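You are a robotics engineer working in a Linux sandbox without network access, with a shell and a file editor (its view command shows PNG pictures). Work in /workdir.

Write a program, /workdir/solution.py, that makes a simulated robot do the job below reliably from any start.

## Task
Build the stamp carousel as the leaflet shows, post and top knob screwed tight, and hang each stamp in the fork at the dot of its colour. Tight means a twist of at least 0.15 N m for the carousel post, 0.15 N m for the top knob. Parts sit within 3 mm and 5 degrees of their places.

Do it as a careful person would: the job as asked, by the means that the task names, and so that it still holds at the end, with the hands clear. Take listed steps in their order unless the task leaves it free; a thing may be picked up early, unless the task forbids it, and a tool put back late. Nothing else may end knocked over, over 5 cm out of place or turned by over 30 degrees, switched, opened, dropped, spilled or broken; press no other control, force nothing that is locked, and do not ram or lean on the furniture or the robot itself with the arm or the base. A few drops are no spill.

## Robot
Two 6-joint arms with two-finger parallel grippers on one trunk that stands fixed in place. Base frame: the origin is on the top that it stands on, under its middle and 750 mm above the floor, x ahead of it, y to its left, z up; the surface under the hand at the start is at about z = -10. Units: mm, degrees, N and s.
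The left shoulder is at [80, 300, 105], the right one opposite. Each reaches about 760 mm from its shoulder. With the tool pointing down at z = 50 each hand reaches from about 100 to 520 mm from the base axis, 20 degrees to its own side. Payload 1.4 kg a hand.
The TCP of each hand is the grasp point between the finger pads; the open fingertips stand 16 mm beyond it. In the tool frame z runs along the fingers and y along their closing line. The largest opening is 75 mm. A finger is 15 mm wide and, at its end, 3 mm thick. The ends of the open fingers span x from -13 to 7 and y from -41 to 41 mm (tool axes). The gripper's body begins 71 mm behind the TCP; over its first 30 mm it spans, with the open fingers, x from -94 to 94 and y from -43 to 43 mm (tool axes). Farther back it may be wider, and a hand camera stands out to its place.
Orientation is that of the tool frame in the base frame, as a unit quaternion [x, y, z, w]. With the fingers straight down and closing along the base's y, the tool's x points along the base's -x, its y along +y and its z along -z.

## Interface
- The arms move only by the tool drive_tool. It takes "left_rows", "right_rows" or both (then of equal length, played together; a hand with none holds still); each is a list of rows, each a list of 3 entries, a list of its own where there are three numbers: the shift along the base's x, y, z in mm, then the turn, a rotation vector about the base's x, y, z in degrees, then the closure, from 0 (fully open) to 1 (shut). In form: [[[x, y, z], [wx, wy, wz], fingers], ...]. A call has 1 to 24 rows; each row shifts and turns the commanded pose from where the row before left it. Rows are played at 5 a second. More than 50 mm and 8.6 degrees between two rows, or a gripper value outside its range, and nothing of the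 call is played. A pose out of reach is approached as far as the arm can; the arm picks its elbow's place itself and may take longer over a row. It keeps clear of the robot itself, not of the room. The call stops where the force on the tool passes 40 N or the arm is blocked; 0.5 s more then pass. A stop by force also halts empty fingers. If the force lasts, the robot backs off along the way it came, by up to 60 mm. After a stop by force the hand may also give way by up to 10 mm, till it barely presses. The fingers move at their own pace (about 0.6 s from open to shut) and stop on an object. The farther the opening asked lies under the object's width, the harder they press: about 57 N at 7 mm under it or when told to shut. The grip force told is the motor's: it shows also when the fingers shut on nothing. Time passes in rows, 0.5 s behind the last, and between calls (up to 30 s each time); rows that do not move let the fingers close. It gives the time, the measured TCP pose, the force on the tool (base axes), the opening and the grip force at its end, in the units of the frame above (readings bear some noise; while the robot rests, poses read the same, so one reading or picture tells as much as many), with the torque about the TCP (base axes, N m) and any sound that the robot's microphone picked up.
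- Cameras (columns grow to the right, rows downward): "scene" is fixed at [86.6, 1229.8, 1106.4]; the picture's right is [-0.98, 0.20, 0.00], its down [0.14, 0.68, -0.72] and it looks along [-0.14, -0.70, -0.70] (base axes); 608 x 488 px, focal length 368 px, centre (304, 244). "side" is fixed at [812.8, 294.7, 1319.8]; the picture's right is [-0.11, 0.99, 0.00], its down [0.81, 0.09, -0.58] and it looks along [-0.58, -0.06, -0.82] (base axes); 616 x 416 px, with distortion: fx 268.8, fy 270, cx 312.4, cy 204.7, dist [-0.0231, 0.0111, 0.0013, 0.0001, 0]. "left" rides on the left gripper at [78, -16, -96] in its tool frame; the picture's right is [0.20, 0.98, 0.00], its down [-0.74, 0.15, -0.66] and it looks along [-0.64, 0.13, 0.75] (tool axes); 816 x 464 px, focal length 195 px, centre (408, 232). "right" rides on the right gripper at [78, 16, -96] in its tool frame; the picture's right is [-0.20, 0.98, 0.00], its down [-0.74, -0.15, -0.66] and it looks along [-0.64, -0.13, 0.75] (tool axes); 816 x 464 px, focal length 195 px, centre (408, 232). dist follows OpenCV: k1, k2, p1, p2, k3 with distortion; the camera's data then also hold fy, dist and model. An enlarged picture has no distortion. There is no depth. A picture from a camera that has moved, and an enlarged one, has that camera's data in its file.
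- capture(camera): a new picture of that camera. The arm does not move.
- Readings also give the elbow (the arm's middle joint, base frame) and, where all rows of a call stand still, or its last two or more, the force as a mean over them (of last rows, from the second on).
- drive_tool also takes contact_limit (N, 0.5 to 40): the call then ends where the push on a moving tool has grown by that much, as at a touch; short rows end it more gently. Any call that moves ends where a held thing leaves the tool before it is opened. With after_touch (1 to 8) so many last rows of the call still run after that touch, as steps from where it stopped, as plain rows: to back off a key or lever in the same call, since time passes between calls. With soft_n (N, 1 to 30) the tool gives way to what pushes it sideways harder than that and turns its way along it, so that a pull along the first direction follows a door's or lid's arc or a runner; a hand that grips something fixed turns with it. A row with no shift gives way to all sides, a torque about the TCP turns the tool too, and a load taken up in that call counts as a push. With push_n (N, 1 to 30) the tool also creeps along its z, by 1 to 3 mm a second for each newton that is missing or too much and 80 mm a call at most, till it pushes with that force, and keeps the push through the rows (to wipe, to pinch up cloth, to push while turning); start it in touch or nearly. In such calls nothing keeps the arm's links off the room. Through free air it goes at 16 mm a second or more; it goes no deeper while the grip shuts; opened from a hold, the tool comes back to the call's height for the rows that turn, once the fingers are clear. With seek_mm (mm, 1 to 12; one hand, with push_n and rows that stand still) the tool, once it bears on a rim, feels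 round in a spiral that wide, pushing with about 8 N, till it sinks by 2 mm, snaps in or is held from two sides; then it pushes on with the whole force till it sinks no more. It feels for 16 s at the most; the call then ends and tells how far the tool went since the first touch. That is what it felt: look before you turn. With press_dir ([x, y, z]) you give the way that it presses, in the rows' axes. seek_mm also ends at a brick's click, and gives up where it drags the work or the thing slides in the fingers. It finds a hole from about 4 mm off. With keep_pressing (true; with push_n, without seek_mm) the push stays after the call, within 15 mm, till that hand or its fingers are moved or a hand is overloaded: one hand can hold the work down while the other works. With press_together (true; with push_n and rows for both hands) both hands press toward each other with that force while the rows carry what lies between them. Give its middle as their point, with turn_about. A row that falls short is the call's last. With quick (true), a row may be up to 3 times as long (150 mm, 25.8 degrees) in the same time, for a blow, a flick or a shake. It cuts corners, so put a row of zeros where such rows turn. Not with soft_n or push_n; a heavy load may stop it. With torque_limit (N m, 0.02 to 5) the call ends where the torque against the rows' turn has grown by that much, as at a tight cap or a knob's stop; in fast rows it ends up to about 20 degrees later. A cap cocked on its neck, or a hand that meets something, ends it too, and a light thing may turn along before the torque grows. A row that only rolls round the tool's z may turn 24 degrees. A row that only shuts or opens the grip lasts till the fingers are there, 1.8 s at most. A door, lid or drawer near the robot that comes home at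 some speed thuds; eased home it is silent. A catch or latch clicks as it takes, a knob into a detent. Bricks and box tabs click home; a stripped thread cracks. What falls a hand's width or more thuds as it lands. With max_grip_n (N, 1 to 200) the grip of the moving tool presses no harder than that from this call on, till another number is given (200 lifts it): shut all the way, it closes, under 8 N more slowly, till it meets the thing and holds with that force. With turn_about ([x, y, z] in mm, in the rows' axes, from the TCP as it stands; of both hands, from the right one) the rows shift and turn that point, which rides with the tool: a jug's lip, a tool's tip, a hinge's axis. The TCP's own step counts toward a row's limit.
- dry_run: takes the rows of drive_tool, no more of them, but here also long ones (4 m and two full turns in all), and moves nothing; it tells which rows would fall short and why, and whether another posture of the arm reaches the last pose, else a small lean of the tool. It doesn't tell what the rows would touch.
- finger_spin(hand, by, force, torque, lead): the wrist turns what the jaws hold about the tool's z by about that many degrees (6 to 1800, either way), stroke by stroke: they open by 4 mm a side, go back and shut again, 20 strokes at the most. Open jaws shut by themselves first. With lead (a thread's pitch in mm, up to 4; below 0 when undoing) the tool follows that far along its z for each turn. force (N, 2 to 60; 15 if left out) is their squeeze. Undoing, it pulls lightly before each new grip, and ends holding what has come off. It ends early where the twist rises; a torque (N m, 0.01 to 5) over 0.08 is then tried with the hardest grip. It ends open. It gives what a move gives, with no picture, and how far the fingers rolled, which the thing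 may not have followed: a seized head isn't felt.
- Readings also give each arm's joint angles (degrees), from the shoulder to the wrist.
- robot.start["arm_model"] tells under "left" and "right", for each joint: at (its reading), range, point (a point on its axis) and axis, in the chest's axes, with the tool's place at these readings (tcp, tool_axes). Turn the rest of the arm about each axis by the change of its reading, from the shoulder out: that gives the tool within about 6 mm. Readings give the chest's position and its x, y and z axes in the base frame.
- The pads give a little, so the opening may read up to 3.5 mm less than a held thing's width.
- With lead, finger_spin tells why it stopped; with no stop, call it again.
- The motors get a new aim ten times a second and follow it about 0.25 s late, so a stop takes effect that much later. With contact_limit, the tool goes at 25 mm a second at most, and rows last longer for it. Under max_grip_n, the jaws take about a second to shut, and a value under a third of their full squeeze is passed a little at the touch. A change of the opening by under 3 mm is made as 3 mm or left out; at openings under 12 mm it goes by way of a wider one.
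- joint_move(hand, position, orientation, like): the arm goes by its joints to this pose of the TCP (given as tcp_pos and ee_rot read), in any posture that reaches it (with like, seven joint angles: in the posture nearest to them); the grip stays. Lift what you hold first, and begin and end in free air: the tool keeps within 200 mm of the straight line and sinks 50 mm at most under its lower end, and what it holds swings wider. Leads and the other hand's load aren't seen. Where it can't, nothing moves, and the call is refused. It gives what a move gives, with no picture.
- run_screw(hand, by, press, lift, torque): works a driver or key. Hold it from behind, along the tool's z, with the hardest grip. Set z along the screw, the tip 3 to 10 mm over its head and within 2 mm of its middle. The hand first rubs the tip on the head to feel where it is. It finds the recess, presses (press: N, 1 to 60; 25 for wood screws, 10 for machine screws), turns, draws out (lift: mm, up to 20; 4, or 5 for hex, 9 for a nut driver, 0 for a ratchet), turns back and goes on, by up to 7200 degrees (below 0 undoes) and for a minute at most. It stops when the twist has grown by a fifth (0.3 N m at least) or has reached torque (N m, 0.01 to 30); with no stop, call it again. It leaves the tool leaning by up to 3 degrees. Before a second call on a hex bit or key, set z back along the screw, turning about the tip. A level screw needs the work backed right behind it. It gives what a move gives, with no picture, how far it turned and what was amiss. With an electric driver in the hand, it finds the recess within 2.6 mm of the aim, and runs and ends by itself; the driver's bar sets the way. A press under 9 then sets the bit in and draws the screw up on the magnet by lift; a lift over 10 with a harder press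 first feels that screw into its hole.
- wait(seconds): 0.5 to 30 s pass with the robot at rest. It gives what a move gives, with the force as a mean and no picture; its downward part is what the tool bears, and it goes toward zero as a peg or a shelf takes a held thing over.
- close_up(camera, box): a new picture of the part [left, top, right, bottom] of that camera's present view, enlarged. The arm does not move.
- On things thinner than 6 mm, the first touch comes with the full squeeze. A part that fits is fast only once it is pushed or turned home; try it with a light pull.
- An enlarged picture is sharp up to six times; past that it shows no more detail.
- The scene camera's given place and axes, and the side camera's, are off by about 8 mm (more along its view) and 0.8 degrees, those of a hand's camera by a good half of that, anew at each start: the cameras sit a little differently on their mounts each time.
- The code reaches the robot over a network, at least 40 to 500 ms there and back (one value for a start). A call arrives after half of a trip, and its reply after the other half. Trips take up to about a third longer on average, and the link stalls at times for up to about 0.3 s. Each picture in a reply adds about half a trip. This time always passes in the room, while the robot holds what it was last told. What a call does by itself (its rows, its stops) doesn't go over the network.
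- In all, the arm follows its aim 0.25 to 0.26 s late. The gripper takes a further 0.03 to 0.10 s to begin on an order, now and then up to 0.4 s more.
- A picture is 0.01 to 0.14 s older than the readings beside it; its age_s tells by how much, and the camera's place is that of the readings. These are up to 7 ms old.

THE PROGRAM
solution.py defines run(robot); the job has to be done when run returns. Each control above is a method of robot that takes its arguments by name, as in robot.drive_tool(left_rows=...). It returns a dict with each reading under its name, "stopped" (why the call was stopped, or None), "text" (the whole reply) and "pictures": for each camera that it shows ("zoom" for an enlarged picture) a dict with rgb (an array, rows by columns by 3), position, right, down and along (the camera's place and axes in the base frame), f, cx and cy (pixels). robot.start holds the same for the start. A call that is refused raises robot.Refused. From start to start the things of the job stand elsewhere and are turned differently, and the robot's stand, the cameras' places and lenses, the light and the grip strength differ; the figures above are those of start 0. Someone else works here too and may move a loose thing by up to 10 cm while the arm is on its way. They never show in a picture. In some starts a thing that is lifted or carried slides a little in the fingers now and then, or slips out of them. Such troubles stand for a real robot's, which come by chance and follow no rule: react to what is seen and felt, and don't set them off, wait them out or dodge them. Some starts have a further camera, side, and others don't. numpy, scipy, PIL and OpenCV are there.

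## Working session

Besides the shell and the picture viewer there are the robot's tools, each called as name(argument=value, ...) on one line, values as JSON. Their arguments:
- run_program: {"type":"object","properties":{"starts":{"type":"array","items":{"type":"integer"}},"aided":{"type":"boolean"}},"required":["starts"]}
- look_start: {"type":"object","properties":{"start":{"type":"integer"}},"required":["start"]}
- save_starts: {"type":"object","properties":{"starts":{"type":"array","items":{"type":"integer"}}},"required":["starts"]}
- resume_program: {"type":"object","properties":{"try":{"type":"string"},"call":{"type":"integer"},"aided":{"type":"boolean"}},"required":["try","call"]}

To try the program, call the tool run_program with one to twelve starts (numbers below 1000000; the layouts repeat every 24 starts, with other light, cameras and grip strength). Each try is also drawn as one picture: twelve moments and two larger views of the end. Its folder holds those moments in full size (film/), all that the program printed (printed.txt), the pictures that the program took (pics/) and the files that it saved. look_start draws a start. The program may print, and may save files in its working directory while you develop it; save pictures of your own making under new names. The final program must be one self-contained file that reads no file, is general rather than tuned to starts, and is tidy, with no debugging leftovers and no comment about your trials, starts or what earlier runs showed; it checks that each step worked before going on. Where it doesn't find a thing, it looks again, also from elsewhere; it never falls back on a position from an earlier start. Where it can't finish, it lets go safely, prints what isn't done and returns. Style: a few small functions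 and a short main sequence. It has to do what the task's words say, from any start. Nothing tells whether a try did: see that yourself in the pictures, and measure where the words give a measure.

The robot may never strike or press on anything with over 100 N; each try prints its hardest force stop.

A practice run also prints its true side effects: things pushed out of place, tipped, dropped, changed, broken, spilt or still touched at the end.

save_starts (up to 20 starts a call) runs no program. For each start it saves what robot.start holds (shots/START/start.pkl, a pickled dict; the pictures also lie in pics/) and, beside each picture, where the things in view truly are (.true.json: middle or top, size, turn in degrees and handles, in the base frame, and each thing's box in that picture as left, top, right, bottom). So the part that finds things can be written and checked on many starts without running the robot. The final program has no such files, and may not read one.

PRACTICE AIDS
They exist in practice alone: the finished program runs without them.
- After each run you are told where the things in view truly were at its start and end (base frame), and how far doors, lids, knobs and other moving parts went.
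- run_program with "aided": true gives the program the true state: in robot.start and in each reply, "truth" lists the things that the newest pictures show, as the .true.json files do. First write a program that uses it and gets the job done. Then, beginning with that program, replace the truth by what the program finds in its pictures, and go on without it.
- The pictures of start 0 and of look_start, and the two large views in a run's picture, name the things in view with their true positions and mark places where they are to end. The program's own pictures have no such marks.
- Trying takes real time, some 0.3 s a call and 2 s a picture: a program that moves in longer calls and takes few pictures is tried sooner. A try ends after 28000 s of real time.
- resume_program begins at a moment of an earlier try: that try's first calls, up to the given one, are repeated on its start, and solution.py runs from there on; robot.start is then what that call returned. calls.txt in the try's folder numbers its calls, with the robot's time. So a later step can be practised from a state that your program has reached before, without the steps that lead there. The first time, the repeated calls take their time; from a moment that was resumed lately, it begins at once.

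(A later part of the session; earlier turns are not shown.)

```bash
cd /workdir && cat src/40_plan.py src/50_survey.py src/60_skills.py
```

```text
# ---------------------------------------------------------------- planning

TILTS = np.array([-90, -70, -55, -40, -25, -12, 0, 8, 16, 24, 32, 40, 48, 55, 62, 70, 80, 90, 105, 120])
TURNS = np.arange(0, 360, 15)
LINK_BALLS = [(1, (0, 0, 150), 40), (1, (0, 0, 205), 40), (2, (0, 0, 0), 52), (2, (60, 0, 55), 42),
              (2, (120, 0, 60), 38), (2, (180, 0, 60), 38), (3, (0, 0, 0), 45), (3, (60, 0, 35), 45),
              (4, (0, 0, 0), 42), (5, (45, 0, 0), 40), (6, (45, 0, -118), 20)]


class Cell:
    """The robot's arms and what is known of the things round them."""

    def __init__(self, robot):
        self.arms = [Arm(robot, "left"), Arm(robot, "right")]
        self.parts = make_parts()
        self.desk, self.boards, self.walls = Board(4000, 4000, np.eye(4)), [], []
        mast = Part("mast", [(58, 0), (58, 60), (48, 60), (48, 130), (32, 130), (32, 900)])
        mast.T = np.eye(4)
        self.fixtures = [mast] + [Box(low, high, pose((60, y, 0))) for y in (-300, 300) for low, high in
                                  (((-40, -104, 0), (40, 104, 24)), ((-42, -45, 0), (50, 45, 140)))]

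    def bodies(self, *without):
        placed = [part for part in self.parts.values() if part.T is not None and part not in without]
        return placed + self.fixtures + self.walls + self.boards + [self.desk]

    def stack(self):
        return [part for part in self.parts.values() if part.mounted]

    def loose(self):
        return [part for part in self.parts.values() if not part.mounted and part.T is not None]

    def other(self, arm):
        return self.arms[arm is self.arms[0]]


def hand_balls(arm, gap):
    balls = [(*arm.camera[:3, 3] + (10, 0, -11), 23)]
    balls += [(x, y, -84, 18) for x in (-78, -44, -10) for y in (-36, 0, 36)]
    for z in (14.5, 9, 2, -7, -18, -33, -52):
        back, front, thick = (np.interp(-z, -FINGER[:, 0], column) for column in FINGER.T[1:])
        balls += [(x, side * (gap + thick) / 2, z, thick / 2) for side in (-1, 1)
                  for x in np.linspace(back + .7 * thick, front - thick / 2, 4)]
    return np.array(balls)


def arm_balls(arm, q, gap=None, load=None):
    """Centres and radii of balls that fill the arm, for each row of angles; finer if given a gap."""
    frames = [arm.mount @ T for T in links(q)]
    centres = np.stack([frames[link][..., :3, :] @ (*at, 1) for link, at, _ in LINK_BALLS], -2)
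    radii = np.array([r for _, _, r in LINK_BALLS], float)
    balls = np.array([(-44, 0, -70, 80), (-10, 0, -15, 55)]) if gap is None else hand_balls(arm, gap)
    if load:
        balls = np.vstack([balls, np.insert(apply(load.in_hand, load.outline()[::2]), 3, 1, 1)])
    carried = np.insert(balls[:, :3], 3, 1, 1) @ frames[6][..., :3, :].swapaxes(-1, -2)
    return np.concatenate([centres, carried], -2), np.r_[radii, balls[:, 3]]


def berthed(arm, margin):
    centres, radii = arm_balls(arm, arm.berth)
    return Balls(centres, np.maximum(radii, 45) + margin)


def clearance(cell, arm, q, gap, bodies, travelling=False):
    """The least distance, up to 25 mm, from the arm to the bodies and the other arm, for each row of angles."""
    centres, radii = arm_balls(arm, q, gap, travelling and arm.load)
    room, radii = np.full(centres.shape[:-1], 25.), np.broadcast_to(radii, centres.shape[:-1])
    for body in bodies + [berthed(cell.other(arm), 20)]:
        local = apply(inv(body.T), centres)
        near = norm(local - local.clip(*body.bounds)) < radii + 25
        if near.any():
            distance = (body.distance(local[near]) - radii[near]) * (1 if travelling else body.leeway)
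            room[near] = np.minimum(room[near], distance)
    return room.min(-1)


def travel(cell, arm, goal):
    """Takes the arm to the goal angles by the shortest detour that keeps clear."""
    start, best, other = arm.q, None, cell.other(arm)
    if abs(other.q - other.berth).max() > 8 and goal is not arm.berth:
        travel(cell, other, other.berth)
    gap, bodies = max(arm.gap, arm.opening), cell.bodies(arm.load)
    ends = np.minimum(clearance(cell, arm, np.array([start, goal]), gap, bodies, True) - 2, 14)
    needed = np.interp(np.arange(48), [0, 9, 38, 47], [ends[0], 14, 14, ends[1]])
    lifts = grid((0, 10, 22, 45), (0, 15, 35)) @ [(0, 0, -1, 1, 0, 0), (0, -1, 1, 0, 0, 0)]
    for first, second in sorted(((a, b) for a in lifts for b in lifts), key=lambda ab: np.abs(ab).sum()):
        up, over = np.clip([start + first, goal + second], LOWEST, HIGHEST + arm.calibration[0].clip(max=0))
        path = np.vstack([np.linspace(start, up, 9)[1:], np.linspace(up, over, 33)[1:], np.linspace(over, goal, 9)[1:]])
        way = np.r_[0, np.cumsum(norm(np.diff(path, axis=0)) + 1e-6)]
        path = resampled(path, 47, way)
        lack = (needed - clearance(cell, arm, path, gap, bodies, True)).max()
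        if best is None or lack < best[0]:
            best = lack, path
        if lack <= 0:
            break
    if best[0] > 10:
        raise Trouble("no free way for the arm")
    arm.bias /= 2
    arm.follow(best[1], .8 if arm.load else 1.)


def grasp(part, tilt, turn):
    """The tool's pose in a part's frame, tilted about the closing line and turned about the part's axis."""
    cos, sin = np.cos(np.radians(tilt)), abs(np.sin(np.radians(tilt)))
    overlap = 6 - 2 * sin ** 2
    height = part.pinch - 6 + overlap * cos + 5.7 * sin
    return turned(EZ, turn) @ lifted(turned(EY, 180 - tilt), height) @ lifted(np.eye(4), overlap - 16)


def backed(hold, part):
    """A grasp drawn back till the fingers are clear of the part."""
    beyond = (part.height - part.pinch) * hold[..., 2, 2] ** 2 + 14 * hold[..., 2, 0] ** 2
    return hold @ lifted(np.eye(4), -22 - beyond)


def grasp_costs(cell, part, way):
    """How awkward each arm, tilt and turn of the grasp is for a part that rests at way[0] and moves along way."""
    grasps, ghost = grasp(part, TILTS[:, None], TURNS), copy.copy(part)
    tools = np.array([T @ grasps for T in way] + [way[0] @ backed(grasps, part)])
    costs, ghost.T = [], way[0]
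    for arm in cell.arms:
        q = arm.solve(tools)
        spare, room = arm.slack(q).min(0), np.zeros(grasps.shape[:2])
        usable = (spare > 0) & (np.ptp(q[..., 5], axis=0) < 90) & (tools[0, ..., 2, 2] < -.3) & arm.ready
        if usable.any():
            room[usable] = np.minimum(
                clearance(cell, arm, q[[0, -1]][:, usable], part.width + 12, cell.bodies(part) + [ghost]).min(0),
                clearance(cell, arm, q[:-1, usable], part.width, cell.bodies(part)).min(0))
        strain = (TILTS[:, None] / 25) ** 2 + (q[0, ..., 4] / 40) ** 2 + (q[0, ..., 5] / 120) ** 2
        costs.append(np.where(room > 1.5, strain + 25 / room.clip(1) + 12 / (spare.clip(0) + 1.5), np.inf))
    return np.array(costs)


def clockwise_room(usable):
    """For each grasp, the degrees that it can turn on clockwise."""
    ahead = np.cumprod([np.roll(usable, k, -1) for k in range(len(TURNS))], 0)
    return (ahead.sum(0) - 1) * TURNS[1]


def pairings(taking, leaving):
    """The costs of carrying a part, by the spin about its axis that it is left with, arm, tilt and turn."""
    return np.array([taking + np.roll(leaving, -spin, -1) for spin in range(len(TURNS))])


def cheapest(cell, costs):
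    """The spin, arm, tilt and turn of the cheapest pairing."""
    if np.isinf(costs.min()):
        raise Trouble("no grasp within reach")
    spin, arm, tilt, turn = np.unravel_index(costs.argmin(), costs.shape)
    return turned(EZ, TURNS[spin]), cell.arms[arm], TILTS[tilt], TURNS[turn]


def lifting(T):
    return [T, lifted(T, 28)]


def free_spots(cell, part, radius):
    """Level places in the open, well apart from each other; the handiest for a part first."""
    places, foot = grid(np.arange(90, 600, 15), np.arange(-520, 560, 15), [0]), cell.parts["foot"].T[:3, 3]
    outside, *rims = (board.distance(apply(inv(board.T), places - 150 * EZ)) for board in [cell.desk] + cell.boards)
    places[:, 2] = BOARD * (np.min(rims, 0) < 0)
    room = np.min([body.distance(apply(inv(body.T), places + z * EZ)) for z in (5, 45)
                   for body in cell.bodies(part) if not isinstance(body, Board)], 0)
    costs = norm(places - foot) + norm(places - part.middle) / 2 - 3 * room.clip(max=radius + 60)
    costs[np.min([room - 16, *np.abs(rims) - 6, -outside - 70], 0) < radius] = np.inf
    costs[norm(places - foot) < 170] += 300
    while np.isfinite(costs.min()):
        place = places[costs.argmin()]
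        costs[norm(places - place) < 55] = np.inf
        yield pose(place)


def laid(part, spot, swing):
    """A part's pose when put on a spot as it lies, but swung round the vertical."""
    T = nudged(part.T, np.r_[0, 0, 0, 0, 0, swing])
    lowest = apply(T, part.outline())[:, 2].min()
    return spot @ pose(-np.r_[apply(T, part.height / 2 * EZ)[:2], lowest]) @ T


# ---------------------------------------------------------------- survey

# Joint angles for looking round with the left hand drawn in; the right arm mirrors them.
LOOKOUTS = np.array([(0, 5, -5, 85, -20, 20), (5, 0, 10, 75, -30, -100), (-20, -10, 20, 75, -25, -110),
                     (-35, 0, 0, 85, -25, -45), (-50, -10, 5, 80, 20, -25), (-60, -5, 5, 85, 5, -15),
                     (-60, 10, 5, 85, 30, 70), (-25, 0, 10, 75, 25, 85), (-10, -10, 15, 80, -10, 15)], float)
MIRROR = np.array([-1, 1, 1, 1, -1, -1])
PARKED = np.array([0., -20, 15, 65, 0, 0])


def look_round(cell, arm):
    """Takes whole views from the lookouts and calibrates the arm and its colours on the wheel and the foot."""
    landmarks = {cell.parts["wheel"]: spot_wheel, cell.parts["foot"]: spot_foot}
    loose = [body for body in landmarks if body.T is None]
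    views, sightings, fingers = [], [], None
    for q in LOOKOUTS * (1 if arm.name == "left" else MIRROR):
        travel(cell, arm, q + arm.calibration[0])
        fingers = fingers or sight_fingers(arm)
        views.append(View(arm))
        sightings += filter(None, [sight_landmark(arm, views[-1], *entry) for entry in landmarks.items()])
        calibrate(arm, fingers, sightings, [body for body in loose if body.T is not None])
    arm.ready, arm.berth = True, PARKED
    for view in views:
        view.locate()
    grey = apply(cell.parts["wheel"].T, circle(Wheel.PLATE * EZ, 56, 9)[0])
    arm.balance = 130 / np.ma.median(colours_at(views, grey), (0, 1)).filled(130)
    for view in views:
        view.image *= arm.balance
    return views


def colours_at(views, places):
    """The colour that each view shows at each place, masked where it shows none."""
    pixels = [view.project(places) for view in views]
    hidden = np.array([sample(view.free, uv) < 2 for view, uv in zip(views, pixels)])
    return np.ma.array([sample(view.image, uv) for view, uv in zip(views, pixels)], mask=np.stack(3 * [hidden], -1))


def find_desk(cell, views):
    """Finds the outline of the wooden top. The two edges with most light behind them lie along walls."""
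    places = grid(np.arange(-500, 1300, 12), np.arange(-1200, 1200, 12), [0]).reshape(150, 200, 3)
    colours = np.ma.median(colours_at(views, places), 0).filled(0)
    patches = ndimage.label(ndimage.binary_opening(warmth(colours) > .125, iterations=2))[0]
    wood = patches == np.bincount(patches[patches > 0]).argmax()
    middle, size, turn = cv2.minAreaRect(places[wood][:, :2].astype(np.float32))
    cell.desk = Board(*size, turned(EZ, turn, (*middle, 0)))
    edges = [cell.desk.T @ turned(EZ, 90 * side) @ pose(size[side % 2] / 2 * EX) for side in range(4)]
    behind = grid((25, 40), np.linspace(-.4, .4, 30) * min(size), [0])
    edges.sort(key=lambda edge: np.percentile(np.r_[0, colours_at(views, apply(edge, behind)).compressed()], 20))
    cell.walls = [Box((0, -2000, 0), (500, 2000, 2000), edge) for edge in edges[2:]]


def find_furnishings(cell, views):
    """Finds the boards and the leaflet, which are laid out along the desk, starting from the wheel."""
    layout = cell.parts["wheel"].T @ turned(EZ, 90)
    cell.boards = [Board(230, 270, pose((20, -25, 0))), Board(150, 250, pose((475, -40, 0)))]
    leaflet = Leaflet(turned(EX, -26.7, (260, 150, -BOARD)))
    for body, radius in zip(cell.boards + [leaflet], (50, 100, 130)):
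        body.T = layout @ body.T
        best = sorted(views, key=lambda view: -len(view.edges(body)[0]))[:4]
        search(body, best, nudged(body.T, grid(*5 * [[0]], np.arange(-15, 16, 3))), radius, 9)
        fit([body], best, (20, 20, 1, .5, .5, 5), reach=8)
    cell.fixtures.append(leaflet)


# ---------------------------------------------------------------- handling

def close_view(arm, part):
    return View(arm, part.middle, max(2 * part.radius, .8 * part.height) + 30)


def refit(cell, arm, part):
    """Looks closely at a resting part and corrects its pose."""
    view, others, before = close_view(arm, part), cell.bodies(part), part.T
    search(part, [view], [before], 8, 1.5, others)
    if fit([part], [view], (5, 5, 2, 3, 3, 8), others, 2)[0] < .35:
        part.T = before
        raise Trouble(f"the {part.name} is not where it was")
    if lean(part.T) < 4:
        part.T = aligned(part.T)
        fit([part], [view], (3, 3, 1, .3, .3, 4), others, 1)


def refit_stack(cell, arm):
    """Corrects the pose of what is built so far, and the turn of its wheel."""
    stack, wheel, held = cell.stack(), cell.parts["wheel"], [arm.load] if arm.load else []
    main = wheel if wheel.mounted else stack[0]
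    view = View(arm, wheel.middle, 200) if wheel.mounted else View(arm, stack[:2][-1].middle, 140)
    before, ghost = [part.T for part in stack], copy.copy(main)
    if wheel.mounted:
        spot_wheel(ghost, view, wheel.T[:3, 3] + grid(*2 * [np.arange(-9, 10, 3)], [0]))
    turns = bearing(ghost.T[:3, 0]) - bearing(main.T[:3, 0]) + (np.arange(-9, 10, 2) if wheel.mounted else np.zeros(1))
    search(ghost, [view], main.T @ turned(EZ, turns), 8, 2, held)
    change = ghost.T @ inv(main.T)
    for part in stack:
        part.T = change @ part.T
    share = fit(stack, [view], (4, 4, 2, .25, .25, 3 if wheel.mounted else .01), held, 2.5)[0]
    for part, T in zip(stack, before):
        if share < .35:
            part.T = T
        elif type(part) is Part:
            part.T = part.T @ turned(EZ, bearing(T[:3, 0]) - bearing(part.T[:3, 0]))
    if share < .35:
        raise Trouble("the carousel is not where it was")


def measure_load(arm):
    """Looks at how the held part sits in the fingers, where it may have slid, swung or spun."""
    part, view, fits = arm.load, close_view(arm, arm.load), []
    swings = view.tool @ turned(EY, np.arange(-16, 17, 4), 10 * EZ) @ pose(-10 * EZ) @ part.in_hand
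    spins = turned(EZ, [0] if type(part) is Part else np.arange(-12, 13, 4))
    for poses in ([part.T], part.T @ spins, np.vstack(swings[:, None] @ spins)):
        search(part, [view], poses, 8, 1.3, axes=view.tool[:3, [0, 2, 1]].T)
        fits.append((fit([part], [view], (2, .5, 2, 2, 5, 6), reach=2.5, frame=view.tool)[0], part.T))
        if fits[-1][0] > .6:
            break
    share, part.T = max(fits, key=lambda entry: entry[0])
    if share < .3 or arm.gap < part.width - 4:
        raise Trouble(f"the {part.name} has slipped")
    part.in_hand = inv(view.tool) @ part.T


def reach_for(cell, arm, part, hold):
    """Brings the open fingers round a part."""
    arm.opening = part.width + 16
    travel(cell, arm, arm.solve(part.T @ backed(hold, part)))
    if part.mounted:
        refit_stack(cell, arm)
    else:
        refit(cell, arm, part)
    arm.settle(part.T @ backed(hold, part), 2.5)
    arm.line(part.T @ hold @ pose(-3 * EZ))
    arm.settle(part.T @ hold, 2.2)


def pick(cell, arm, part, hold):
    reach_for(cell, arm, part, hold)
    arm.grip(0, 40)
    if not -4 < arm.gap - part.width < 2:
        raise Trouble(f"missed the {part.name}")
    arm.load, part.in_hand, part.mounted = part, inv(hold), False
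    arm.line(lifting(arm.tool)[-1])
    measure_load(arm)


def hover(arm, T, tolerance=2):
    """Brings the held part to a nearby pose."""
    arm.settle(T @ inv(arm.load.in_hand), tolerance)


def lower(arm, T):
    """Eases the held part down, hopping aside where it catches. Tells whether it came to rest at the pose."""
    goal, hops = T @ inv(arm.load.in_hand), [pose(1.3 * side) for side in heading(np.array([0, 120, 240]))]
    aside, left = np.eye(4), arm.tool[2, 3] - goal[2, 3]
    while left > -4:
        arm.rock(aside @ lifted(goal, left - 7))
        before, left = left, arm.tool[2, 3] - goal[2, 3]
        if left > before - 3:
            if left < 2.7 or not hops:
                break
            aside = hops.pop()
            arm.rock(aside @ lifted(goal, left + 2))
            left += 1
    return -4 < left < 2.7


def release(arm, part):
    arm.load = None
    arm.grip(part.width + 12)
    arm.line(part.T @ backed(inv(part.T) @ arm.tool, part))


def put_down(cell, arm, T):
    part = arm.load
    travel(cell, arm, arm.solve(lifting(T)[-1] @ inv(part.in_hand)))
    measure_load(arm)
    hover(arm, lifted(T, 7), 3)
    lower(arm, T)
    part.T = T
    release(arm, part)
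    refit(cell, arm, part)


def standing_options(cell, part, taking, leaving):
    for rank, spot in zip(range(12), free_spots(cell, part, part.radius)):
        there = grasp_costs(cell, part, lifting(spot))
        onward = pairings(there, there if leaving is None else leaving).min((1, 2, 3), keepdims=True).clip(max=99)
        onward = onward[-np.arange(len(TURNS))] if isinstance(part, Stamp) and leaving is not None else onward.min()
        yield pairings(taking, there) + onward + rank / 2, spot


def lying_options(cell, part, taking):
    for rank, spot in zip(range(4), free_spots(cell, part, part.height / 2)):
        upright = grasp_costs(cell, part, lifting(spot))
        for T in (laid(part, spot, swing) for swing in range(0, 360, 45)):
            there = grasp_costs(cell, part, lifting(T))
            yield (taking + there)[None] + min(pairings(there, upright).min(), 99) + rank / 2, T


def set_aside(cell, part, leaving=None):
    """Stands a part on a free spot, fit for the grasps of leaving; or at least lays it there more handily."""
    taking = grasp_costs(cell, part, lifting(part.T))
    options = [(taking[None] + np.inf, None), *standing_options(cell, part, taking, leaving)]
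    if lean(part.T) > 60:
        options += lying_options(cell, part, taking)
    costs, T = min(options, key=lambda option: option[0].min())
    spin, arm, tilt, turn = cheapest(cell, costs)
    pick(cell, arm, part, grasp(part, tilt, turn))
    put_down(cell, arm, T @ spin)


def clear_round(cell, point, radius, *staying):
    for part in cell.loose():
        if part not in staying and norm((part.middle - point)[:2]) < radius + part.radius:
            set_aside(cell, part)


def fetch(cell, part, way):
    """Carries a part to the far end of its way, changing grasp or arm if it must. Gives the arm and the spin."""
    for relays in range(4):
        leaving = grasp_costs(cell, part, way)
        if np.isinf(leaving.min()):
            break
        costs = pairings(grasp_costs(cell, part, lifting(part.T)), leaving)
        if isinstance(part, Stamp):
            costs[1:] = np.inf
        if costs.min() < 24 + 20 * relays:
            spin, arm, tilt, turn = cheapest(cell, costs)
            pick(cell, arm, part, grasp(part, tilt, turn))
            travel(cell, arm, arm.solve(way[-1] @ spin @ inv(part.in_hand)))
            return arm, spin
        set_aside(cell, part, leaving)
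    raise Trouble(f"no way to bring the {part.name} to its place")
```

```bash
cd /workdir && cat src/70_build.py src/80_main.py dev/rec.py dev/aid.py dev/f3.py dev/off.py mk.sh l.sh lg.sh
```

```text
# ---------------------------------------------------------------- assembly

SEATS = {"post": 16, "collar": 68, "wheel": 79, "spacer": 98, "knob": 108}
THREADS = {"post": 4, "knob": 4}
TIGHT = .23
FORK, FORK_APPROACH = 68.5, 112


def stack_on(cell, part):
    """Lowers a part over the stud or the post."""
    foot, seat = cell.parts["foot"], SEATS[part.name] + THREADS.get(part.name, 0)
    tip = max(apply(below.T, below.height * EZ)[2] for below in cell.stack()) - foot.T[2, 3]
    if isinstance(part, Wheel):
        clear_round(cell, foot.middle, part.radius + 10, part)
    arm, spin = fetch(cell, part, foot.T @ lifted(np.eye(4), [seat, tip + 22]))
    for above in (18, 6, 6, 6):
        measure_load(arm)
        hover(arm, foot.T @ lifted(spin, tip + above))
        if not isinstance(part, Wheel):
            refit_stack(cell, arm)
        if above < 10 and lower(arm, foot.T @ lifted(spin, seat)):
            break
    else:
        raise Trouble(f"the {part.name} does not go down")
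    part.T, part.mounted = foot.T @ lifted(spin, seat), True
    release(arm, part)
    refit_stack(cell, arm)


def screw(cell, part):
    """Spins a part down with a light grip, which slips at the seat, then tightens it with a firm one."""
    costs = grasp_costs(cell, part, [lifted(part.T, -THREADS[part.name]), part.T])
    room = clockwise_room(costs < 14).clip(max=195)
    costs = np.where(room >= 60, costs / 4 - room / 15, np.inf)
    sweep, (_, arm, tilt, turn) = room.flat[costs.argmin()], cheapest(cell, costs[None])
    hold, rubbing = grasp(part, tilt, turn), []
    reach_for(cell, arm, part, hold)

    def arc(start, end):
        angles = np.linspace(start, end, 25)[1:]
        return part.T @ lifted(turned(EZ, -angles), -angles / 150) @ hold

    for spun in range(sweep, 360 * (THREADS[part.name] + 4), sweep):
        end = sweep - 20 * (spun > 360 * (THREADS[part.name] - .5))
        arm.grip(0, max(8, 200 / part.width))
        arm.through(arc(0, end), 1)
        if end < sweep:
            rubbing.append(arm.twist)
            arm.grip(0)
            for end in range(end + 4, sweep + 1, 4):
                arm.through(arc(end - 4, end))
                twist = arm.twist - np.clip(np.median(rubbing), .08, .2)
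                if twist > TIGHT:
                    part.T = cell.parts["foot"].T @ pose(SEATS[part.name] * EZ)
                    return release(arm, part)
                if twist < .08:
                    break
        arm.grip(part.width + 14)
        if spun < 360 * THREADS[part.name]:
            part.T = lifted(part.T, -sweep / 360)
        arm.through(arc(end, 0), 2, quick=True)
        arm.rock(part.T @ hold)
    raise Trouble(f"the {part.name} does not tighten")


def fork(cell, stamp, out=FORK, above=0):
    """A stamp's pose at the fork of its colour, label outward."""
    facing = cell.parts["wheel"].T @ turned(EZ, 45 * list(COLOURS).index(stamp.colour))
    return facing @ turned(EZ, 90, (out, 0, Wheel.PLATE - Stamp.CHIN + above))


def hang(cell, stamp):
    clear_round(cell, fork(cell, stamp, FORK_APPROACH)[:3, 3], stamp.radius + 8, stamp)
    arm, _ = fetch(cell, stamp, [fork(cell, stamp, out, 8) for out in (FORK, FORK_APPROACH)])
    for out in (100, 96, FORK + 2):
        measure_load(arm)
        refit_stack(cell, arm)
        hover(arm, fork(cell, stamp, out, 8))
    refit_stack(cell, arm)
    lower(arm, fork(cell, stamp))
    stamp.T, stamp.mounted = fork(cell, stamp), True
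    release(arm, stamp)
    refit_stack(cell, arm)


# ---------------------------------------------------------------- the job

HANGING_ORDER = ["yellow", "green", "blue", "red", "black", "orange", "white", "purple"]


def steps():
    for name in SEATS:
        yield stack_on, name
        if name in THREADS:
            yield screw, name
    for colour in HANGING_ORDER:
        yield hang, colour + " stamp"


# ================================================================ practice harness
import pickle as _pk, time as _time, traceback as _tb, os as _os
np.set_printoptions(precision=2, suppress=True, linewidth=250)
cv2.setNumThreads(1)
def log(*a):
    with open('log.txt', 'a') as f: print(f'[{_R.n} {_R.clock:.0f}s cpu{_time.process_time():.0f}]', *a, file=f)
class Rec:
    def __init__(s, robot):
        s.robot, s.start, s.Refused, s.n, s.clock, s.truth = robot, robot.start, robot.Refused, 0, robot.start['clock'], {}
        s.keep('start', {}, s.start)
    def keep(s, name, kw, r):
        s.clock = r.get('clock', s.clock); s.last = r
        for t in r.get('truth') or []:
            if 'centre' in t and t['centre'][2] > -50: s.truth[t['name']] = t
        slim = dict(r); slim['pictures'] = {k: {a: b for a, b in p.items() if a != 'rgb'} for k, p in (r.get('pictures') or {}).items()}
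        with open('rec.pkl', 'ab') as f: _pk.dump((s.n, name, kw, slim), f)
        extra = [l for l in r['text'].split('\n') if l and not l.startswith(('left_', 'right_', 'chest', 'head pan', 'clock', 'left joints allow', 'right joints allow'))]
        if extra and name not in ('capture', 'close_up', 'start'): log('TEXT', name, ' | '.join(extra)[:400])
    def __getattr__(s, name):
        def call(**kw):
            s.n += 1
            r = getattr(s.robot, name)(**kw); s.keep(name, kw, r); return r
        return call
def harness(main):
    def run(robot):
        global _R
        _R = Rec(robot)
        try: main(_R)
        except Exception: log(_tb.format_exc()); print(_tb.format_exc()[-300:])
        log('END')
    return run
def draw(v, bodies=(), others=()):
    im = (255 * (v.image[:, :, ::-1] / 255) ** .75).astype(np.uint8).copy()
    im[cv2.morphologyEx(v.free, cv2.MORPH_GRADIENT, np.ones((2, 2), np.uint8)) > 0] = (255, 0, 255)
    for b in bodies:
        for u in v.project(v.edges(b, [*bodies, *others])[0]): cv2.circle(im, tuple((u * 16).astype(int)), 14, (0, 255, 0), -1, cv2.LINE_AA, 4)
    return im

NAMES = {'foot': 'carousel foot', 'post': 'carousel post', 'collar': 'brass collar', 'wheel': 'stamp wheel', 'spacer': 'nylon spacer', 'knob': 'top knob'}
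def true_of(name):
    return _R.truth.get(NAMES.get(name)) or next((t for n, t in _R.truth.items() if n.endswith('stamp') and name.endswith('stamp') and n.split()[0] == name.split()[0]), None)
def tr(*names):
    return ' '.join(f"{n}:{t['centre']} y{t['yaw']} t{t['tilt']}" for n in names if (t := true_of(n)))
def true_pose(cell, n):
    t = true_of(n); return cell.G @ turned(EZ, t['yaw'] - 90 * (n == 'wheel'), (*t['centre'][:2], t['foot_top_z'][0]))
def gauge(cell):
    P = cell.parts; f, w = true_of('foot'), true_of('wheel')
    a = wrap(bearing(P['wheel'].T[:3, 3] - P['foot'].T[:3, 3]) - bearing(np.subtract(w['centre'], f['centre'])))
    cell.G = turned(EZ, a, P['foot'].T[:3, 3]) @ pose(-np.array([*f['centre'][:2], f['foot_top_z'][0]]))
def aided_survey(cell):
    views = look_round(cell, cell.arms[0]); P = cell.parts; gauge(cell); _R.cell = cell
    find_desk(cell, views); find_furnishings(cell, views)
    if P['foot'].T[1, 3] < 60: views += look_round(cell, cell.arms[1])
    for n, p in P.items():
        if p.T is None and (t := true_of(n)) and t['tilt'] < 5: p.T = true_pose(cell, n)
    P['foot'].mounted = True
    log('calib', [a.calibration for a in cell.arms], 'gauge', twist_between(np.eye(4), cell.G))


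_k = [0]
def spy(name, after):
    f = globals()[name]
    def g(*a, **k):
        before = a[0][0].T if name == 'fit' else None
        r = f(*a, **k); after(r, before, *a, **k); return r
    globals()[name] = g
def _err(b):
    t = 'cell' in vars(_R) and hasattr(b, 'name') and true_of(b.name)
    return f"err {(b.middle - apply(_R.cell.G, t['centre'])).round()} y{wrap(bearing(b.T[:3, 0]) - bearing(true_pose(_R.cell, b.name)[:3, 0])) * (type(b) != Part):.0f} t{t['tilt']}" if t else ''
def _fitlog(r, before, bodies, views, spread, others=(), *a, **k):
    _k[0] += 1; n = getattr(bodies[-1], 'name', 'box'); _os.makedirs('fits', exist_ok=True)
    log(f'fit#{_k[0]}', n, f'{r[0]:.2f}', 'at', bodies[0].T[:3, 3].round(1), f'lean {lean(bodies[0].T):.1f}', 'moved', twist_between(before, bodies[0].T).round(1), _err(bodies[-1]))
    for i, v in enumerate(views[-2:]): cv2.imwrite(f'fits/{_k[0]:03d}{"ab"[i]}_{n.split()[0]}_{r[0]:.2f}.jpg', draw(v, bodies, others))
    with open('fits.pkl', 'ab') as f: _pk.dump((_k[0], [(getattr(b, 'name', 'box'), b.T) for b in bodies], [(v.n, v.T, v.tool, v.gap) for v in views], r[0], [(b.name, b.T) for b in others if hasattr(b, 'name')]), f)
spy('fit', _fitlog)
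_vi = View.__init__
def _vinit(s, *a, **k): _vi(s, *a, **k); s.n = _R.n
View.__init__ = _vinit
def _settle(s, goal, *a, **k):
    n = _R.n; m = twist_between(s.tool, goal); r = _se(s, goal, *a, **k); log('settle', m, '->', twist_between(s.tool, goal), 'calls', _R.n - n); return r
_ro = Arm.rock
def _rock(s, goal): _ro(s, goal); log('rock', _tb.extract_stack()[-2].name, s.tool[:3, 3].round(1), twist_between(goal, s.tool).round(1), np.round(_R.last[s.name + '_wrist_force']), s.gap)
Arm.rock = _rock
spy('cheapest', lambda r, _, c, costs: log('grasp', r[1].name, r[2], r[3], f'cost {costs.min():.0f}'))
def traced(name):
    f = globals()[name]
    def g(*a, **k):
        part = next((x for x in a if isinstance(x, Part)), None) or a[0].load; r = f(*a, **k); log('did', name, tr(part.name)); return r
    globals()[name] = g
for _n in ('pick', 'set_aside', 'stack_on', 'screw', 'hang'): traced(_n)
_dr = Arm.drive
def _drive(s, aims, *a, **k):
    m0, a0 = s.motors, s.aim; r = _dr(s, aims, *a, **k)
    with open('drives.pkl', 'ab') as f: _pk.dump(dict(n=_R.n, arm=s.name, m0=m0, a0=a0, m=s.motors, a=s.aim, k=len(aims), load=s.load and s.load.name, by=[x.name for x in _tb.extract_stack()[-5:-1]], tool=s.tool, gap=s.gap, F=_R.last[s.name + '_wrist_force'], T=_R.last[s.name + '_wrist_torque']), f)
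    return r
Arm.drive = _drive

@harness
def run(robot):
    cell = Cell(robot); aided_survey(cell)
    for step, name in steps():
        part = cell.parts[name]
        for k in range(2):
            try:
                step(cell, part); break
            except Trouble as e:
                log('TROUBLE', e, [x.name for x in _tb.extract_tb(e.__traceback__) if len(x.name) > 2]); print(name, e)
                if any(a.load for a in cell.arms) or k: return
                if part.mounted: break
                for a in cell.arms:
                    if a.ready: View(a)
                for p in cell.loose(): p.T = true_pose(cell, p.name)
import sys,glob,pickle,os,json,time
sys.path.insert(0,'/workdir');sys.path.insert(0,'/workdir/dev')
for f in sorted(glob.glob('/workdir/src/*.py')): exec(compile(open(f).read(),f,'exec'))
from mont import mont
np.set_printoptions(precision=2,suppress=True,linewidth=220)
def oldlog(n): return pickle.load(open(sorted(glob.glob(f'/workdir/runs/{n}*'))[-1]+'/log.pkl','rb'))
class Fake:
    def __init__(s,l):
        n=l['cam'];s.l=l;s.start={n+'_tcp_pos':l['p'],n+'_ee_rot':Rotation.from_matrix(l['R']).as_quat(),n+'_finger_gap':l['gap']}
    def capture(s,camera): return {'pictures':{camera:s.l}}
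def oldview(l): return View(Arm(Fake(l),l['cam']))
def draw(v,bodies=(),others=(),mask=True,im=None,col=(0,255,0)):
    im=(255*(v.image[:,:,::-1]/255)**.75).astype(np.uint8).copy() if im is None else im
    if mask: im[cv2.morphologyEx(v.free,cv2.MORPH_GRADIENT,np.ones((2,2),np.uint8))>0]=(255,0,255)
    for b in bodies:
        for u in v.project(v.edges(b,[*bodies,*others])[0]): cv2.circle(im,tuple((u*16).astype(int)),14,col,-1,cv2.LINE_AA,4)
    return im
def records(run):
    d=sorted(glob.glob(f'/workdir/runs/{run}'))[-1];R=[]
    with open(d+'/rec.pkl','rb') as f:
        while 1:
            try:R.append(pickle.load(f))
            except EOFError:break
    files=[f for f in sorted(glob.glob(d+'/pics/*.png'),key=lambda f:int(os.path.basename(f).split('_')[0]))]
    shots=[p for n,name,kw,r in R[1:] for p in r['pictures'].values()]
    for p,f in zip(shots,files[len(files)-len(shots):]):p['file']=f
    for k,p in R[0][3]['pictures'].items():p['file']=d+f'/pics/000_{k}.png'
    return R
def withrgb(r): return dict(r,pictures={k:dict(p,rgb=cv2.imread(p['file'])[:,:,::-1].copy()) for k,p in r['pictures'].items()})
def tp(r,n):return pose(r[n+'_tcp_pos'],Rotation.from_quat(r[n+'_ee_rot']).as_rotvec(degrees=True))
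def cp(p):return pose(p['position'],Rotation.from_matrix(np.array([p['right'],p['down'],p['along']]).T).as_rotvec(degrees=True))
def truths(R):
    T={}
    for n,name,kw,r in R:
        for t in r.get('truth') or []:
            if 'centre' in t and t['centre'][2]>-50:T.setdefault(t['name'],t)
    return T
class Stills:
    """serves the recorded pictures of one standstill"""
    def __init__(s,R): s.start=withrgb(R[0][3])
    def capture(s,camera): return withrgb(s.now[0][1])
    def close_up(s,camera,box): return withrgb(min([x for x in s.now if 'box' in x[0]],key=lambda x:abs(np.array(x[0]['box'])-box).sum())[1]) if len(s.now)>1 else {'pictures':{'zoom':s.capture(camera)['pictures'][camera]}}
def refine_shape(make,p0,sigma,items,reaches=(2,1.5,1,.7,.5,.5,.4)):
    """items: [views, T, spread, others]"""
    p=np.array(p0,float);sigma=np.array(sigma,float)
    for mm in reaches:
        H=np.diag(1/sigma**2);g=H@(p0-p);sh=[]
        for it in items:
            views,T,spread,others=it;b=make(p);b.T=T;sh.append(fit([b],views,spread,others,reach=max(mm,.5))[0]);T=it[1]=b.T;rows=[]
            for v in views:
                step=max(6/v.scale(T[:3,3]),norm(b.bounds[1]-b.bounds[0])/150)*1.0137;eye=apply(inv(T),v.eye)
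                P,A=joined(b.edges(eye,step));ok=v.shows(apply(T,P),[b,*others]);Pw=apply(T,P)[ok];Aw=A[ok]@T[:3,:3].T
                px=np.clip(mm*v.scale(T[:3,3]),2,30);off,clear,J=v.match(Pw,Aw,T[:3,3],px);uv,nn=v.trace(Pw,Aw);K=[]
                for i in range(len(p)):
                    P2=joined(make(p+1e-4*np.eye(len(p))[i]).edges(eye,step))[0]
                    K.append(((v.project(apply(T,P2)[ok])-uv)*nn).sum(1)*1e4 if len(P2)==len(P) else 0*off)
                w=np.sqrt(clear/(px/4)**2/(1+(off/(px/4))**2)/6);rows.append(w[:,None]*np.c_[J,np.array(K).T,off])
            M=np.vstack(rows);M=M.T@M;M[:6,:6]+=np.diag(1/np.square(spread,dtype=float));S=M[6:,6:]-M[6:,:6]@np.linalg.solve(M[:6,:6],M[:6,6:])
            H+=S[:-1,:-1];g+=S[:-1,-1]
        p+=np.linalg.solve(H,g)*1.3
    print('shape',p,'+-',np.sqrt(np.diag(inv(H))),'share',np.mean(sh).round(2),len(sh));return p
def loadall(f):
    R=[]
    with open(f,'rb') as g:
        while 1:
            try:R.append(pickle.load(g))
            except EOFError:return R
class FixedArm:
    def __init__(s,pic,T,tool,gap):s.robot=s;s.name='x';s.balance=1;s.pic=pic;s.motors=s.play=None;s.gap=gap;s.camera=inv(tool)@T;s.t=tool
    def capture(s,camera):return {'pictures':{'x':s.pic}}
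    def tool_at(s,*a):return s.t
_RC={}
def view_of(run,n,T,tool,gap):
    if run not in _RC:_RC[run]={x[0]:x[3] for x in records(run)}
    return View(FixedArm(list(withrgb(_RC[run][n])['pictures'].values())[0],T,tool,gap))
def fits_of(runs,name,minshare=0):
    for run in runs:
        for k,bodies,views,share,others in loadall(sorted(glob.glob(f'/workdir/runs/{run}'))[-1]+'/fits.pkl'):
            for n,T in bodies:
                if n.endswith(name) and share>=minshare:
                    P=make_parts();O=[]
                    for m,U in others+bodies:
                        if m in P and m!=n:P[m].T=U;O.append(P[m])
                    yield run,k,[view_of(run,*v) for v in views[-2:]],T,O
def crop(v,b,im,m=1.25):
    u=v.project(apply(b.T,grid(*b.bounds.T)));c=(u.min(0)+u.max(0))/2;h=int(np.ptp(u,axis=0).max()/2*m)
    return cv2.getRectSubPix(im,(2*h,2*h),tuple(map(float,c)))
def replay_survey(run):
    """calibrated whole views of a recorded survey (cached)"""
    cache=f'/workdir/runs/{run}/survey.pkl';R=records(run);rob=Stills(R);cell=Cell(rob);P=cell.parts
    if not os.path.exists(cache):
        stands=[];out=[]
        for n,name,kw,r in R[1:]:
            if name=='capture':stands.append([])
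            if r['pictures'] and stands:stands[-1].append((kw,r,n))
        for arm in cell.arms:
            n=arm.name;M=inv(tp(R[0][3],n))@cp(R[0][3]['pictures'][n]);fing=None;S=[];VV=[]
            for st in [s for s in stands if s[0][0]['camera']==n][:9]:
                st=[x for x in st if x[2]<st[0][2]+4]+[(R[st[0][2]-1][2],R[st[0][2]-1][3],0)]*(R[st[0][2]-1][1]=='close_up')
                rob.now=st;m=joints(inv(arm.nominal_mount)@cp(list(st[-1][1]['pictures'].values())[0])@inv(M));arm.play=np.clip(m-arm.motors,-1,1);arm.motors=m
                if fing is None:fing=sight_fingers(arm);calibrate(arm,fing,[],[])
                v=View(arm);VV.append(v);v.n=st[0][2]
                S+=filter(None,[sight_landmark(arm,v,b,sp) for b,sp in((P['wheel'],spot_wheel),(P['foot'],spot_foot))])
                v.state=(joints(inv(arm.nominal_mount)@cp(st[0][1]['pictures'][n])@inv(M)),arm.play)
                calibrate(arm,fing,S,[b for b in(P['wheel'],P['foot']) if b.T is not None and n=='left'])
            for v in VV:v.locate();out.append((v.n,v.T,v.tool,v.gap))
            print(run,n,[(s.body.name[0],twist_between(s.body.T,arm.tool_at(*s.state)@arm.camera@s.seen)[2].round(1)) for s in S])
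        pickle.dump((out,P['wheel'].T,P['foot'].T),open(cache,'wb'))
    out,P['wheel'].T,P['foot'].T=pickle.load(open(cache,'rb'));T=truths(R);f,w=T['carousel foot'],T['stamp wheel']
    a=wrap(bearing(P['wheel'].T[:3,3]-P['foot'].T[:3,3])-bearing(np.subtract(w['centre'],f['centre'])))
    G=turned(EZ,a,P['foot'].T[:3,3])@pose(-np.array([*f['centre'][:2],f['foot_top_z'][0]]))
    for t in T.values():t['at']=apply(G,t['centre']);t['turn']=t['yaw']+a
    views=[view_of(run,*v) for v in out]
    for v,o in zip(views,out):v.arm.name=list(_RC[run][o[0]]['pictures'])[0]
    for arm in cell.arms:
        V=[v for v in views if v.arm.name==arm.name]
        if V:arm.balance=130/np.ma.median(colours_at(V,apply(P['wheel'].T,circle(4*EZ,56,9)[0])),(0,1)).filled(130)
        for v in V:v.image*=arm.balance
    _RC.clear();return cell,views,T
def zooms(run,name):
    D=pickle.load(open(f'/workdir/runs/{run}/out.pkl','rb'));V=[]
    for n,arm,v in D['views']:
        if n==name:V.append(view_of(run,*v));V[-1].image*=D['balance'][arm];V[-1].arm.name=arm
    t=D['truth'].get(name)
    if t:
        t['at']=apply(D['G'],t['centre']);t['T']=D['G']@turned(EZ,t['yaw'],(*t['centre'][:2],t['foot_top_z'][0]))
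    return V,t
#!/bin/bash
cd /workdir; cat "$@" > solution.py; python3 -m py_compile solution.py
#!/bin/bash
# l.sh RUN pattern before after
./lg.sh $1 ${5:-150} | sed 's/ [0-9]*s\]/]/; s/-0\.\([] ]\)/0\1/g; s/\.\([] ]\)/\1/g' | grep -E -m${6:-9} -B${3:-0} -A${4:-0} "$2"
#!/bin/bash
sed -n '/calib/,$p' /workdir/runs/$1/log.txt | tr -s ' ' | grep -v '^ \[' | sed 's/\.0\b//g; s/ cpu[0-9]*//; s/\[ /[/g; s/, /,/g' | cut -c1-${2:-260}
```

```bash
cd /workdir && sed -i 's/THREADS = {"post": 4, "knob": 4}/THREADS = {"post": 4, "knob": 5}/' src/70_build.py && ./mk.sh src/*.py dev/rec.py dev/aid.py dev/f3.py && echo ok
```

```text
ok
```

run_program(starts=[5,8,16], aided=true)

```text
start 5: the program ran to its end; ended at 1346 s after 471 calls; force stops 0; side effects: car blue is still touched; picture: runs/022_start5/film.png
truly, at the start (base frame, mm): carousel foot middle [332.0, -119.0, 10.0], turned -91.0 degrees; red urgent stamp middle [377.0, -373.0, 34.0], turned -87.0 degrees; blue copy stamp middle [272.0, -225.0, 26.0], turned -114.0 degrees; green paid stamp middle [449.0, -401.0, 34.0], turned 67.0 degrees; yellow draft stamp middle [254.0, -302.0, 34.0], turned -87.0 degrees; purple filed stamp middle [325.0, -409.0, 34.0], turned 174.0 degrees; white sent stamp middle [412.0, -222.0, 26.0], turned -66.0 degrees; orange void stamp middle [149.0, -443.0, 26.0], turned -152.0 degrees; black checked stamp middle [333.0, -225.0, 26.0], turned 22.0 degrees; stamp wheel middle [360.0, 138.0, 14.0], turned -87.0 degrees; nylon spacer middle [212.0, 122.0, 9.0], turned -30.0 degrees; carousel post middle [451.0, 34.0, 55.0], turned -87.0 degrees; top knob middle [236.0, 177.0, 17.0], turned 74.0 degrees; stamp board middle [345.0, -336.0, 0.0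], turned -87.0 degrees; carousel parts board middle [335.0, 119.0, 6.0], turned -87.0 degrees; red tape gun middle [306.0, -378.0, -130.0], turned 3.0 degrees
truly, at the end (base frame, mm): carousel foot middle [332.0, -119.0, 10.0], turned -91.0 degrees; brass collar middle [333.0, -119.0, 70.0], turned -150.0 degrees; red urgent stamp middle [377.0, -373.0, 34.0], turned -87.0 degrees; blue copy stamp middle [261.0, -123.0, 74.0], turned -87.0 degrees; green paid stamp middle [287.0, -169.0, 64.0], turned -38.0 degrees; yellow draft stamp middle [338.0, -187.0, 64.0], turned 4.0 degrees; purple filed stamp middle [325.0, -409.0, 34.0], turned 174.0 degrees; white sent stamp middle [412.0, -222.0, 26.0], turned -66.0 degrees; orange void stamp middle [149.0, -443.0, 26.0], turned -152.0 degrees; black checked stamp middle [174.0, -188.0, 26.0], turned 30.0 degrees; stamp wheel middle [333.0, -119.0, 86.0], turned -132.0 degrees; nylon spacer middle [333.0, -119.0, 100.0], turned -89.0 degrees; carousel post middle [332.0, -119.0, 63.0], turned -90.0 degrees; top knob middle [332.0, -119.0, 118.0], turned 35.0 degrees; stamp board middle [345.0, -336.0, 0.0], turned -87.0 degrees; brown postal box back bottom flap middle [179.0, -168.0, -148.0], turned to 0.0 degrees (shut 90.0, open 0.0)
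truly, parts that move: brown postal box back bottom flap turns from 90 (shut) to 0 (open) degrees: 0 at the start, 0 to 0 on the way, 0 at the end; brown postal box left bottom flap turns from 90 (shut) to 0 (open) degrees: 0 at the start, 0 to 0 on the way, 0 at the end; brown postal box right bottom flap turns from 90 (shut) to 0 (open) degrees: -0 at the start, -0 to -0 on the way, -0 at the end
blue stamp the carousel is not where it was

start 8: the program ran to its end; ended at 1112 s after 379 calls; force stops 0; side effects: car blue is still touched; picture: runs/022_start8/film.png
truly, at the start (base frame, mm): carousel foot middle [319.0, 211.0, 5.0], turned 168.0 degrees; brass collar middle [357.0, 369.0, 5.0], turned -133.0 degrees; red urgent stamp middle [154.0, -22.0, 29.0], turned -48.0 degrees; blue copy stamp middle [202.0, 151.0, 21.0], turned 128.0 degrees; green paid stamp middle [213.0, -60.0, 29.0], turned -133.0 degrees; yellow draft stamp middle [132.0, 118.0, 29.0], turned -133.0 degrees; purple filed stamp middle [125.0, 22.0, 29.0], turned -133.0 degrees; white sent stamp middle [297.0, 66.0, 21.0], turned -89.0 degrees; orange void stamp middle [-21.0, 129.0, 21.0], turned -21.0 degrees; black checked stamp middle [197.0, 11.0, 29.0], turned 63.0 degrees; stamp wheel middle [520.0, 353.0, 9.0], turned -133.0 degrees; nylon spacer middle [439.0, 479.0, 4.0], turned 13.0 degrees; carousel post middle [510.0, 215.0, 50.0], turned -133.0 degrees; top knob middle [397.0, 525.0, 4.0], turned -160.0 degrees; carousel parts board middle [488.0, 357.0, 1.0], turned -133.0 degrees; carousel leaflet middle [514.0, -16.0, 124.0], turned -130.0 degrees
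truly, at the end (base frame, mm): carousel foot middle [318.0, 209.0, 5.0], turned 165.0 degrees; brass collar middle [318.0, 209.0, 65.0], turned -176.0 degrees; red urgent stamp middle [154.0, -22.0, 29.0], turned -48.0 degrees; blue copy stamp middle [198.0, 333.0, 32.0], turned -165.0 degrees; green paid stamp middle [213.0, -60.0, 29.0], turned -133.0 degrees; yellow draft stamp middle [295.0, 141.0, 60.0], turned -17.0 degrees; purple filed stamp middle [125.0, 22.0, 29.0], turned -133.0 degrees; white sent stamp middle [333.0, 35.0, 21.0], turned -90.0 degrees; orange void stamp middle [-21.0, 129.0, 21.0], turned -21.0 degrees; black checked stamp middle [197.0, 11.0, 29.0], turned 63.0 degrees; stamp wheel middle [318.0, 209.0, 80.0], turned -155.0 degrees; nylon spacer middle [318.0, 209.0, 94.0], turned -35.0 degrees; carousel post middle [318.0, 209.0, 58.0], turned -137.0 degrees; top knob middle [318.0, 209.0, 112.0], turned 151.0 degrees; carousel parts board middle [488.0, 359.0, 1.0], turned -133.0 degrees; stamp board middle [173.0, 29.0, -5.0], turned -133.0 degrees
green stamp out of reach

start 16: the program ran to its end; ended at 1648 s after 573 calls; force stops 0; side effects: none; picture: runs/022_start16/film.png
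truly, at the start (base frame, mm): carousel foot middle [378.0, 122.0, 9.0], turned -134.0 degrees; brass collar middle [416.0, 262.0, 8.0], turned 111.0 degrees; red urgent stamp middle [168.0, -48.0, 33.0], turned -140.0 degrees; blue copy stamp middle [203.0, 62.0, 33.0], turned 0.0 degrees; green paid stamp middle [206.0, -94.0, 33.0], turned -140.0 degrees; yellow draft stamp middle [149.0, 93.0, 33.0], turned -140.0 degrees; purple filed stamp middle [130.0, -2.0, 33.0], turned -140.0 degrees; white sent stamp middle [265.0, -78.0, 33.0], turned 123.0 degrees; orange void stamp middle [-7.0, 154.0, 25.0], turned -15.0 degrees; black checked stamp middle [303.0, 31.0, 25.0], turned -47.0 degrees; stamp wheel middle [564.0, 275.0, 12.0], turned -140.0 degrees; nylon spacer middle [495.0, 421.0, 7.0], turned 59.0 degrees; carousel post middle [536.0, 139.0, 53.0], turned -140.0 degrees; top knob middle [456.0, 494.0, 7.0], turned 150.0 degrees; carousel parts board middle [534.0, 283.0, 4.0], turned -140.0 degrees; carousel leaflet middle [480.0, -106.0, 127.0], turned -144.0 degrees
truly, at the end (base frame, mm): carousel foot middle [378.0, 122.0, 9.0], turned -134.0 degrees; brass collar middle [378.0, 123.0, 68.0], turned 76.0 degrees; red urgent stamp middle [379.0, 194.0, 66.0], turned -178.0 degrees; blue copy stamp middle [330.0, 173.0, 66.0], turned -135.0 degrees; green paid stamp middle [309.0, 124.0, 66.0], turned -92.0 degrees; yellow draft stamp middle [328.0, 75.0, 66.0], turned -48.0 degrees; purple filed stamp middle [377.0, 53.0, 66.0], turned 0.0 degrees; white sent stamp middle [426.0, 75.0, 66.0], turned 44.0 degrees; orange void stamp middle [446.0, 122.0, 66.0], turned 90.0 degrees; black checked stamp middle [426.0, 171.0, 66.0], turned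 138.0 degrees; stamp wheel middle [378.0, 123.0, 83.0], turned 179.0 degrees; nylon spacer middle [378.0, 123.0, 97.0], turned 1.0 degrees; carousel post middle [378.0, 122.0, 61.0], turned -151.0 degrees; top knob middle [378.0, 122.0, 116.0], turned 83.0 degrees; carousel leaflet middle [480.0, -106.0, 127.0], turned -144.0 degrees; stamp board middle [178.0, -1.0, -1.0], turned -140.0 degrees
green stamp the carousel is not where it was
```

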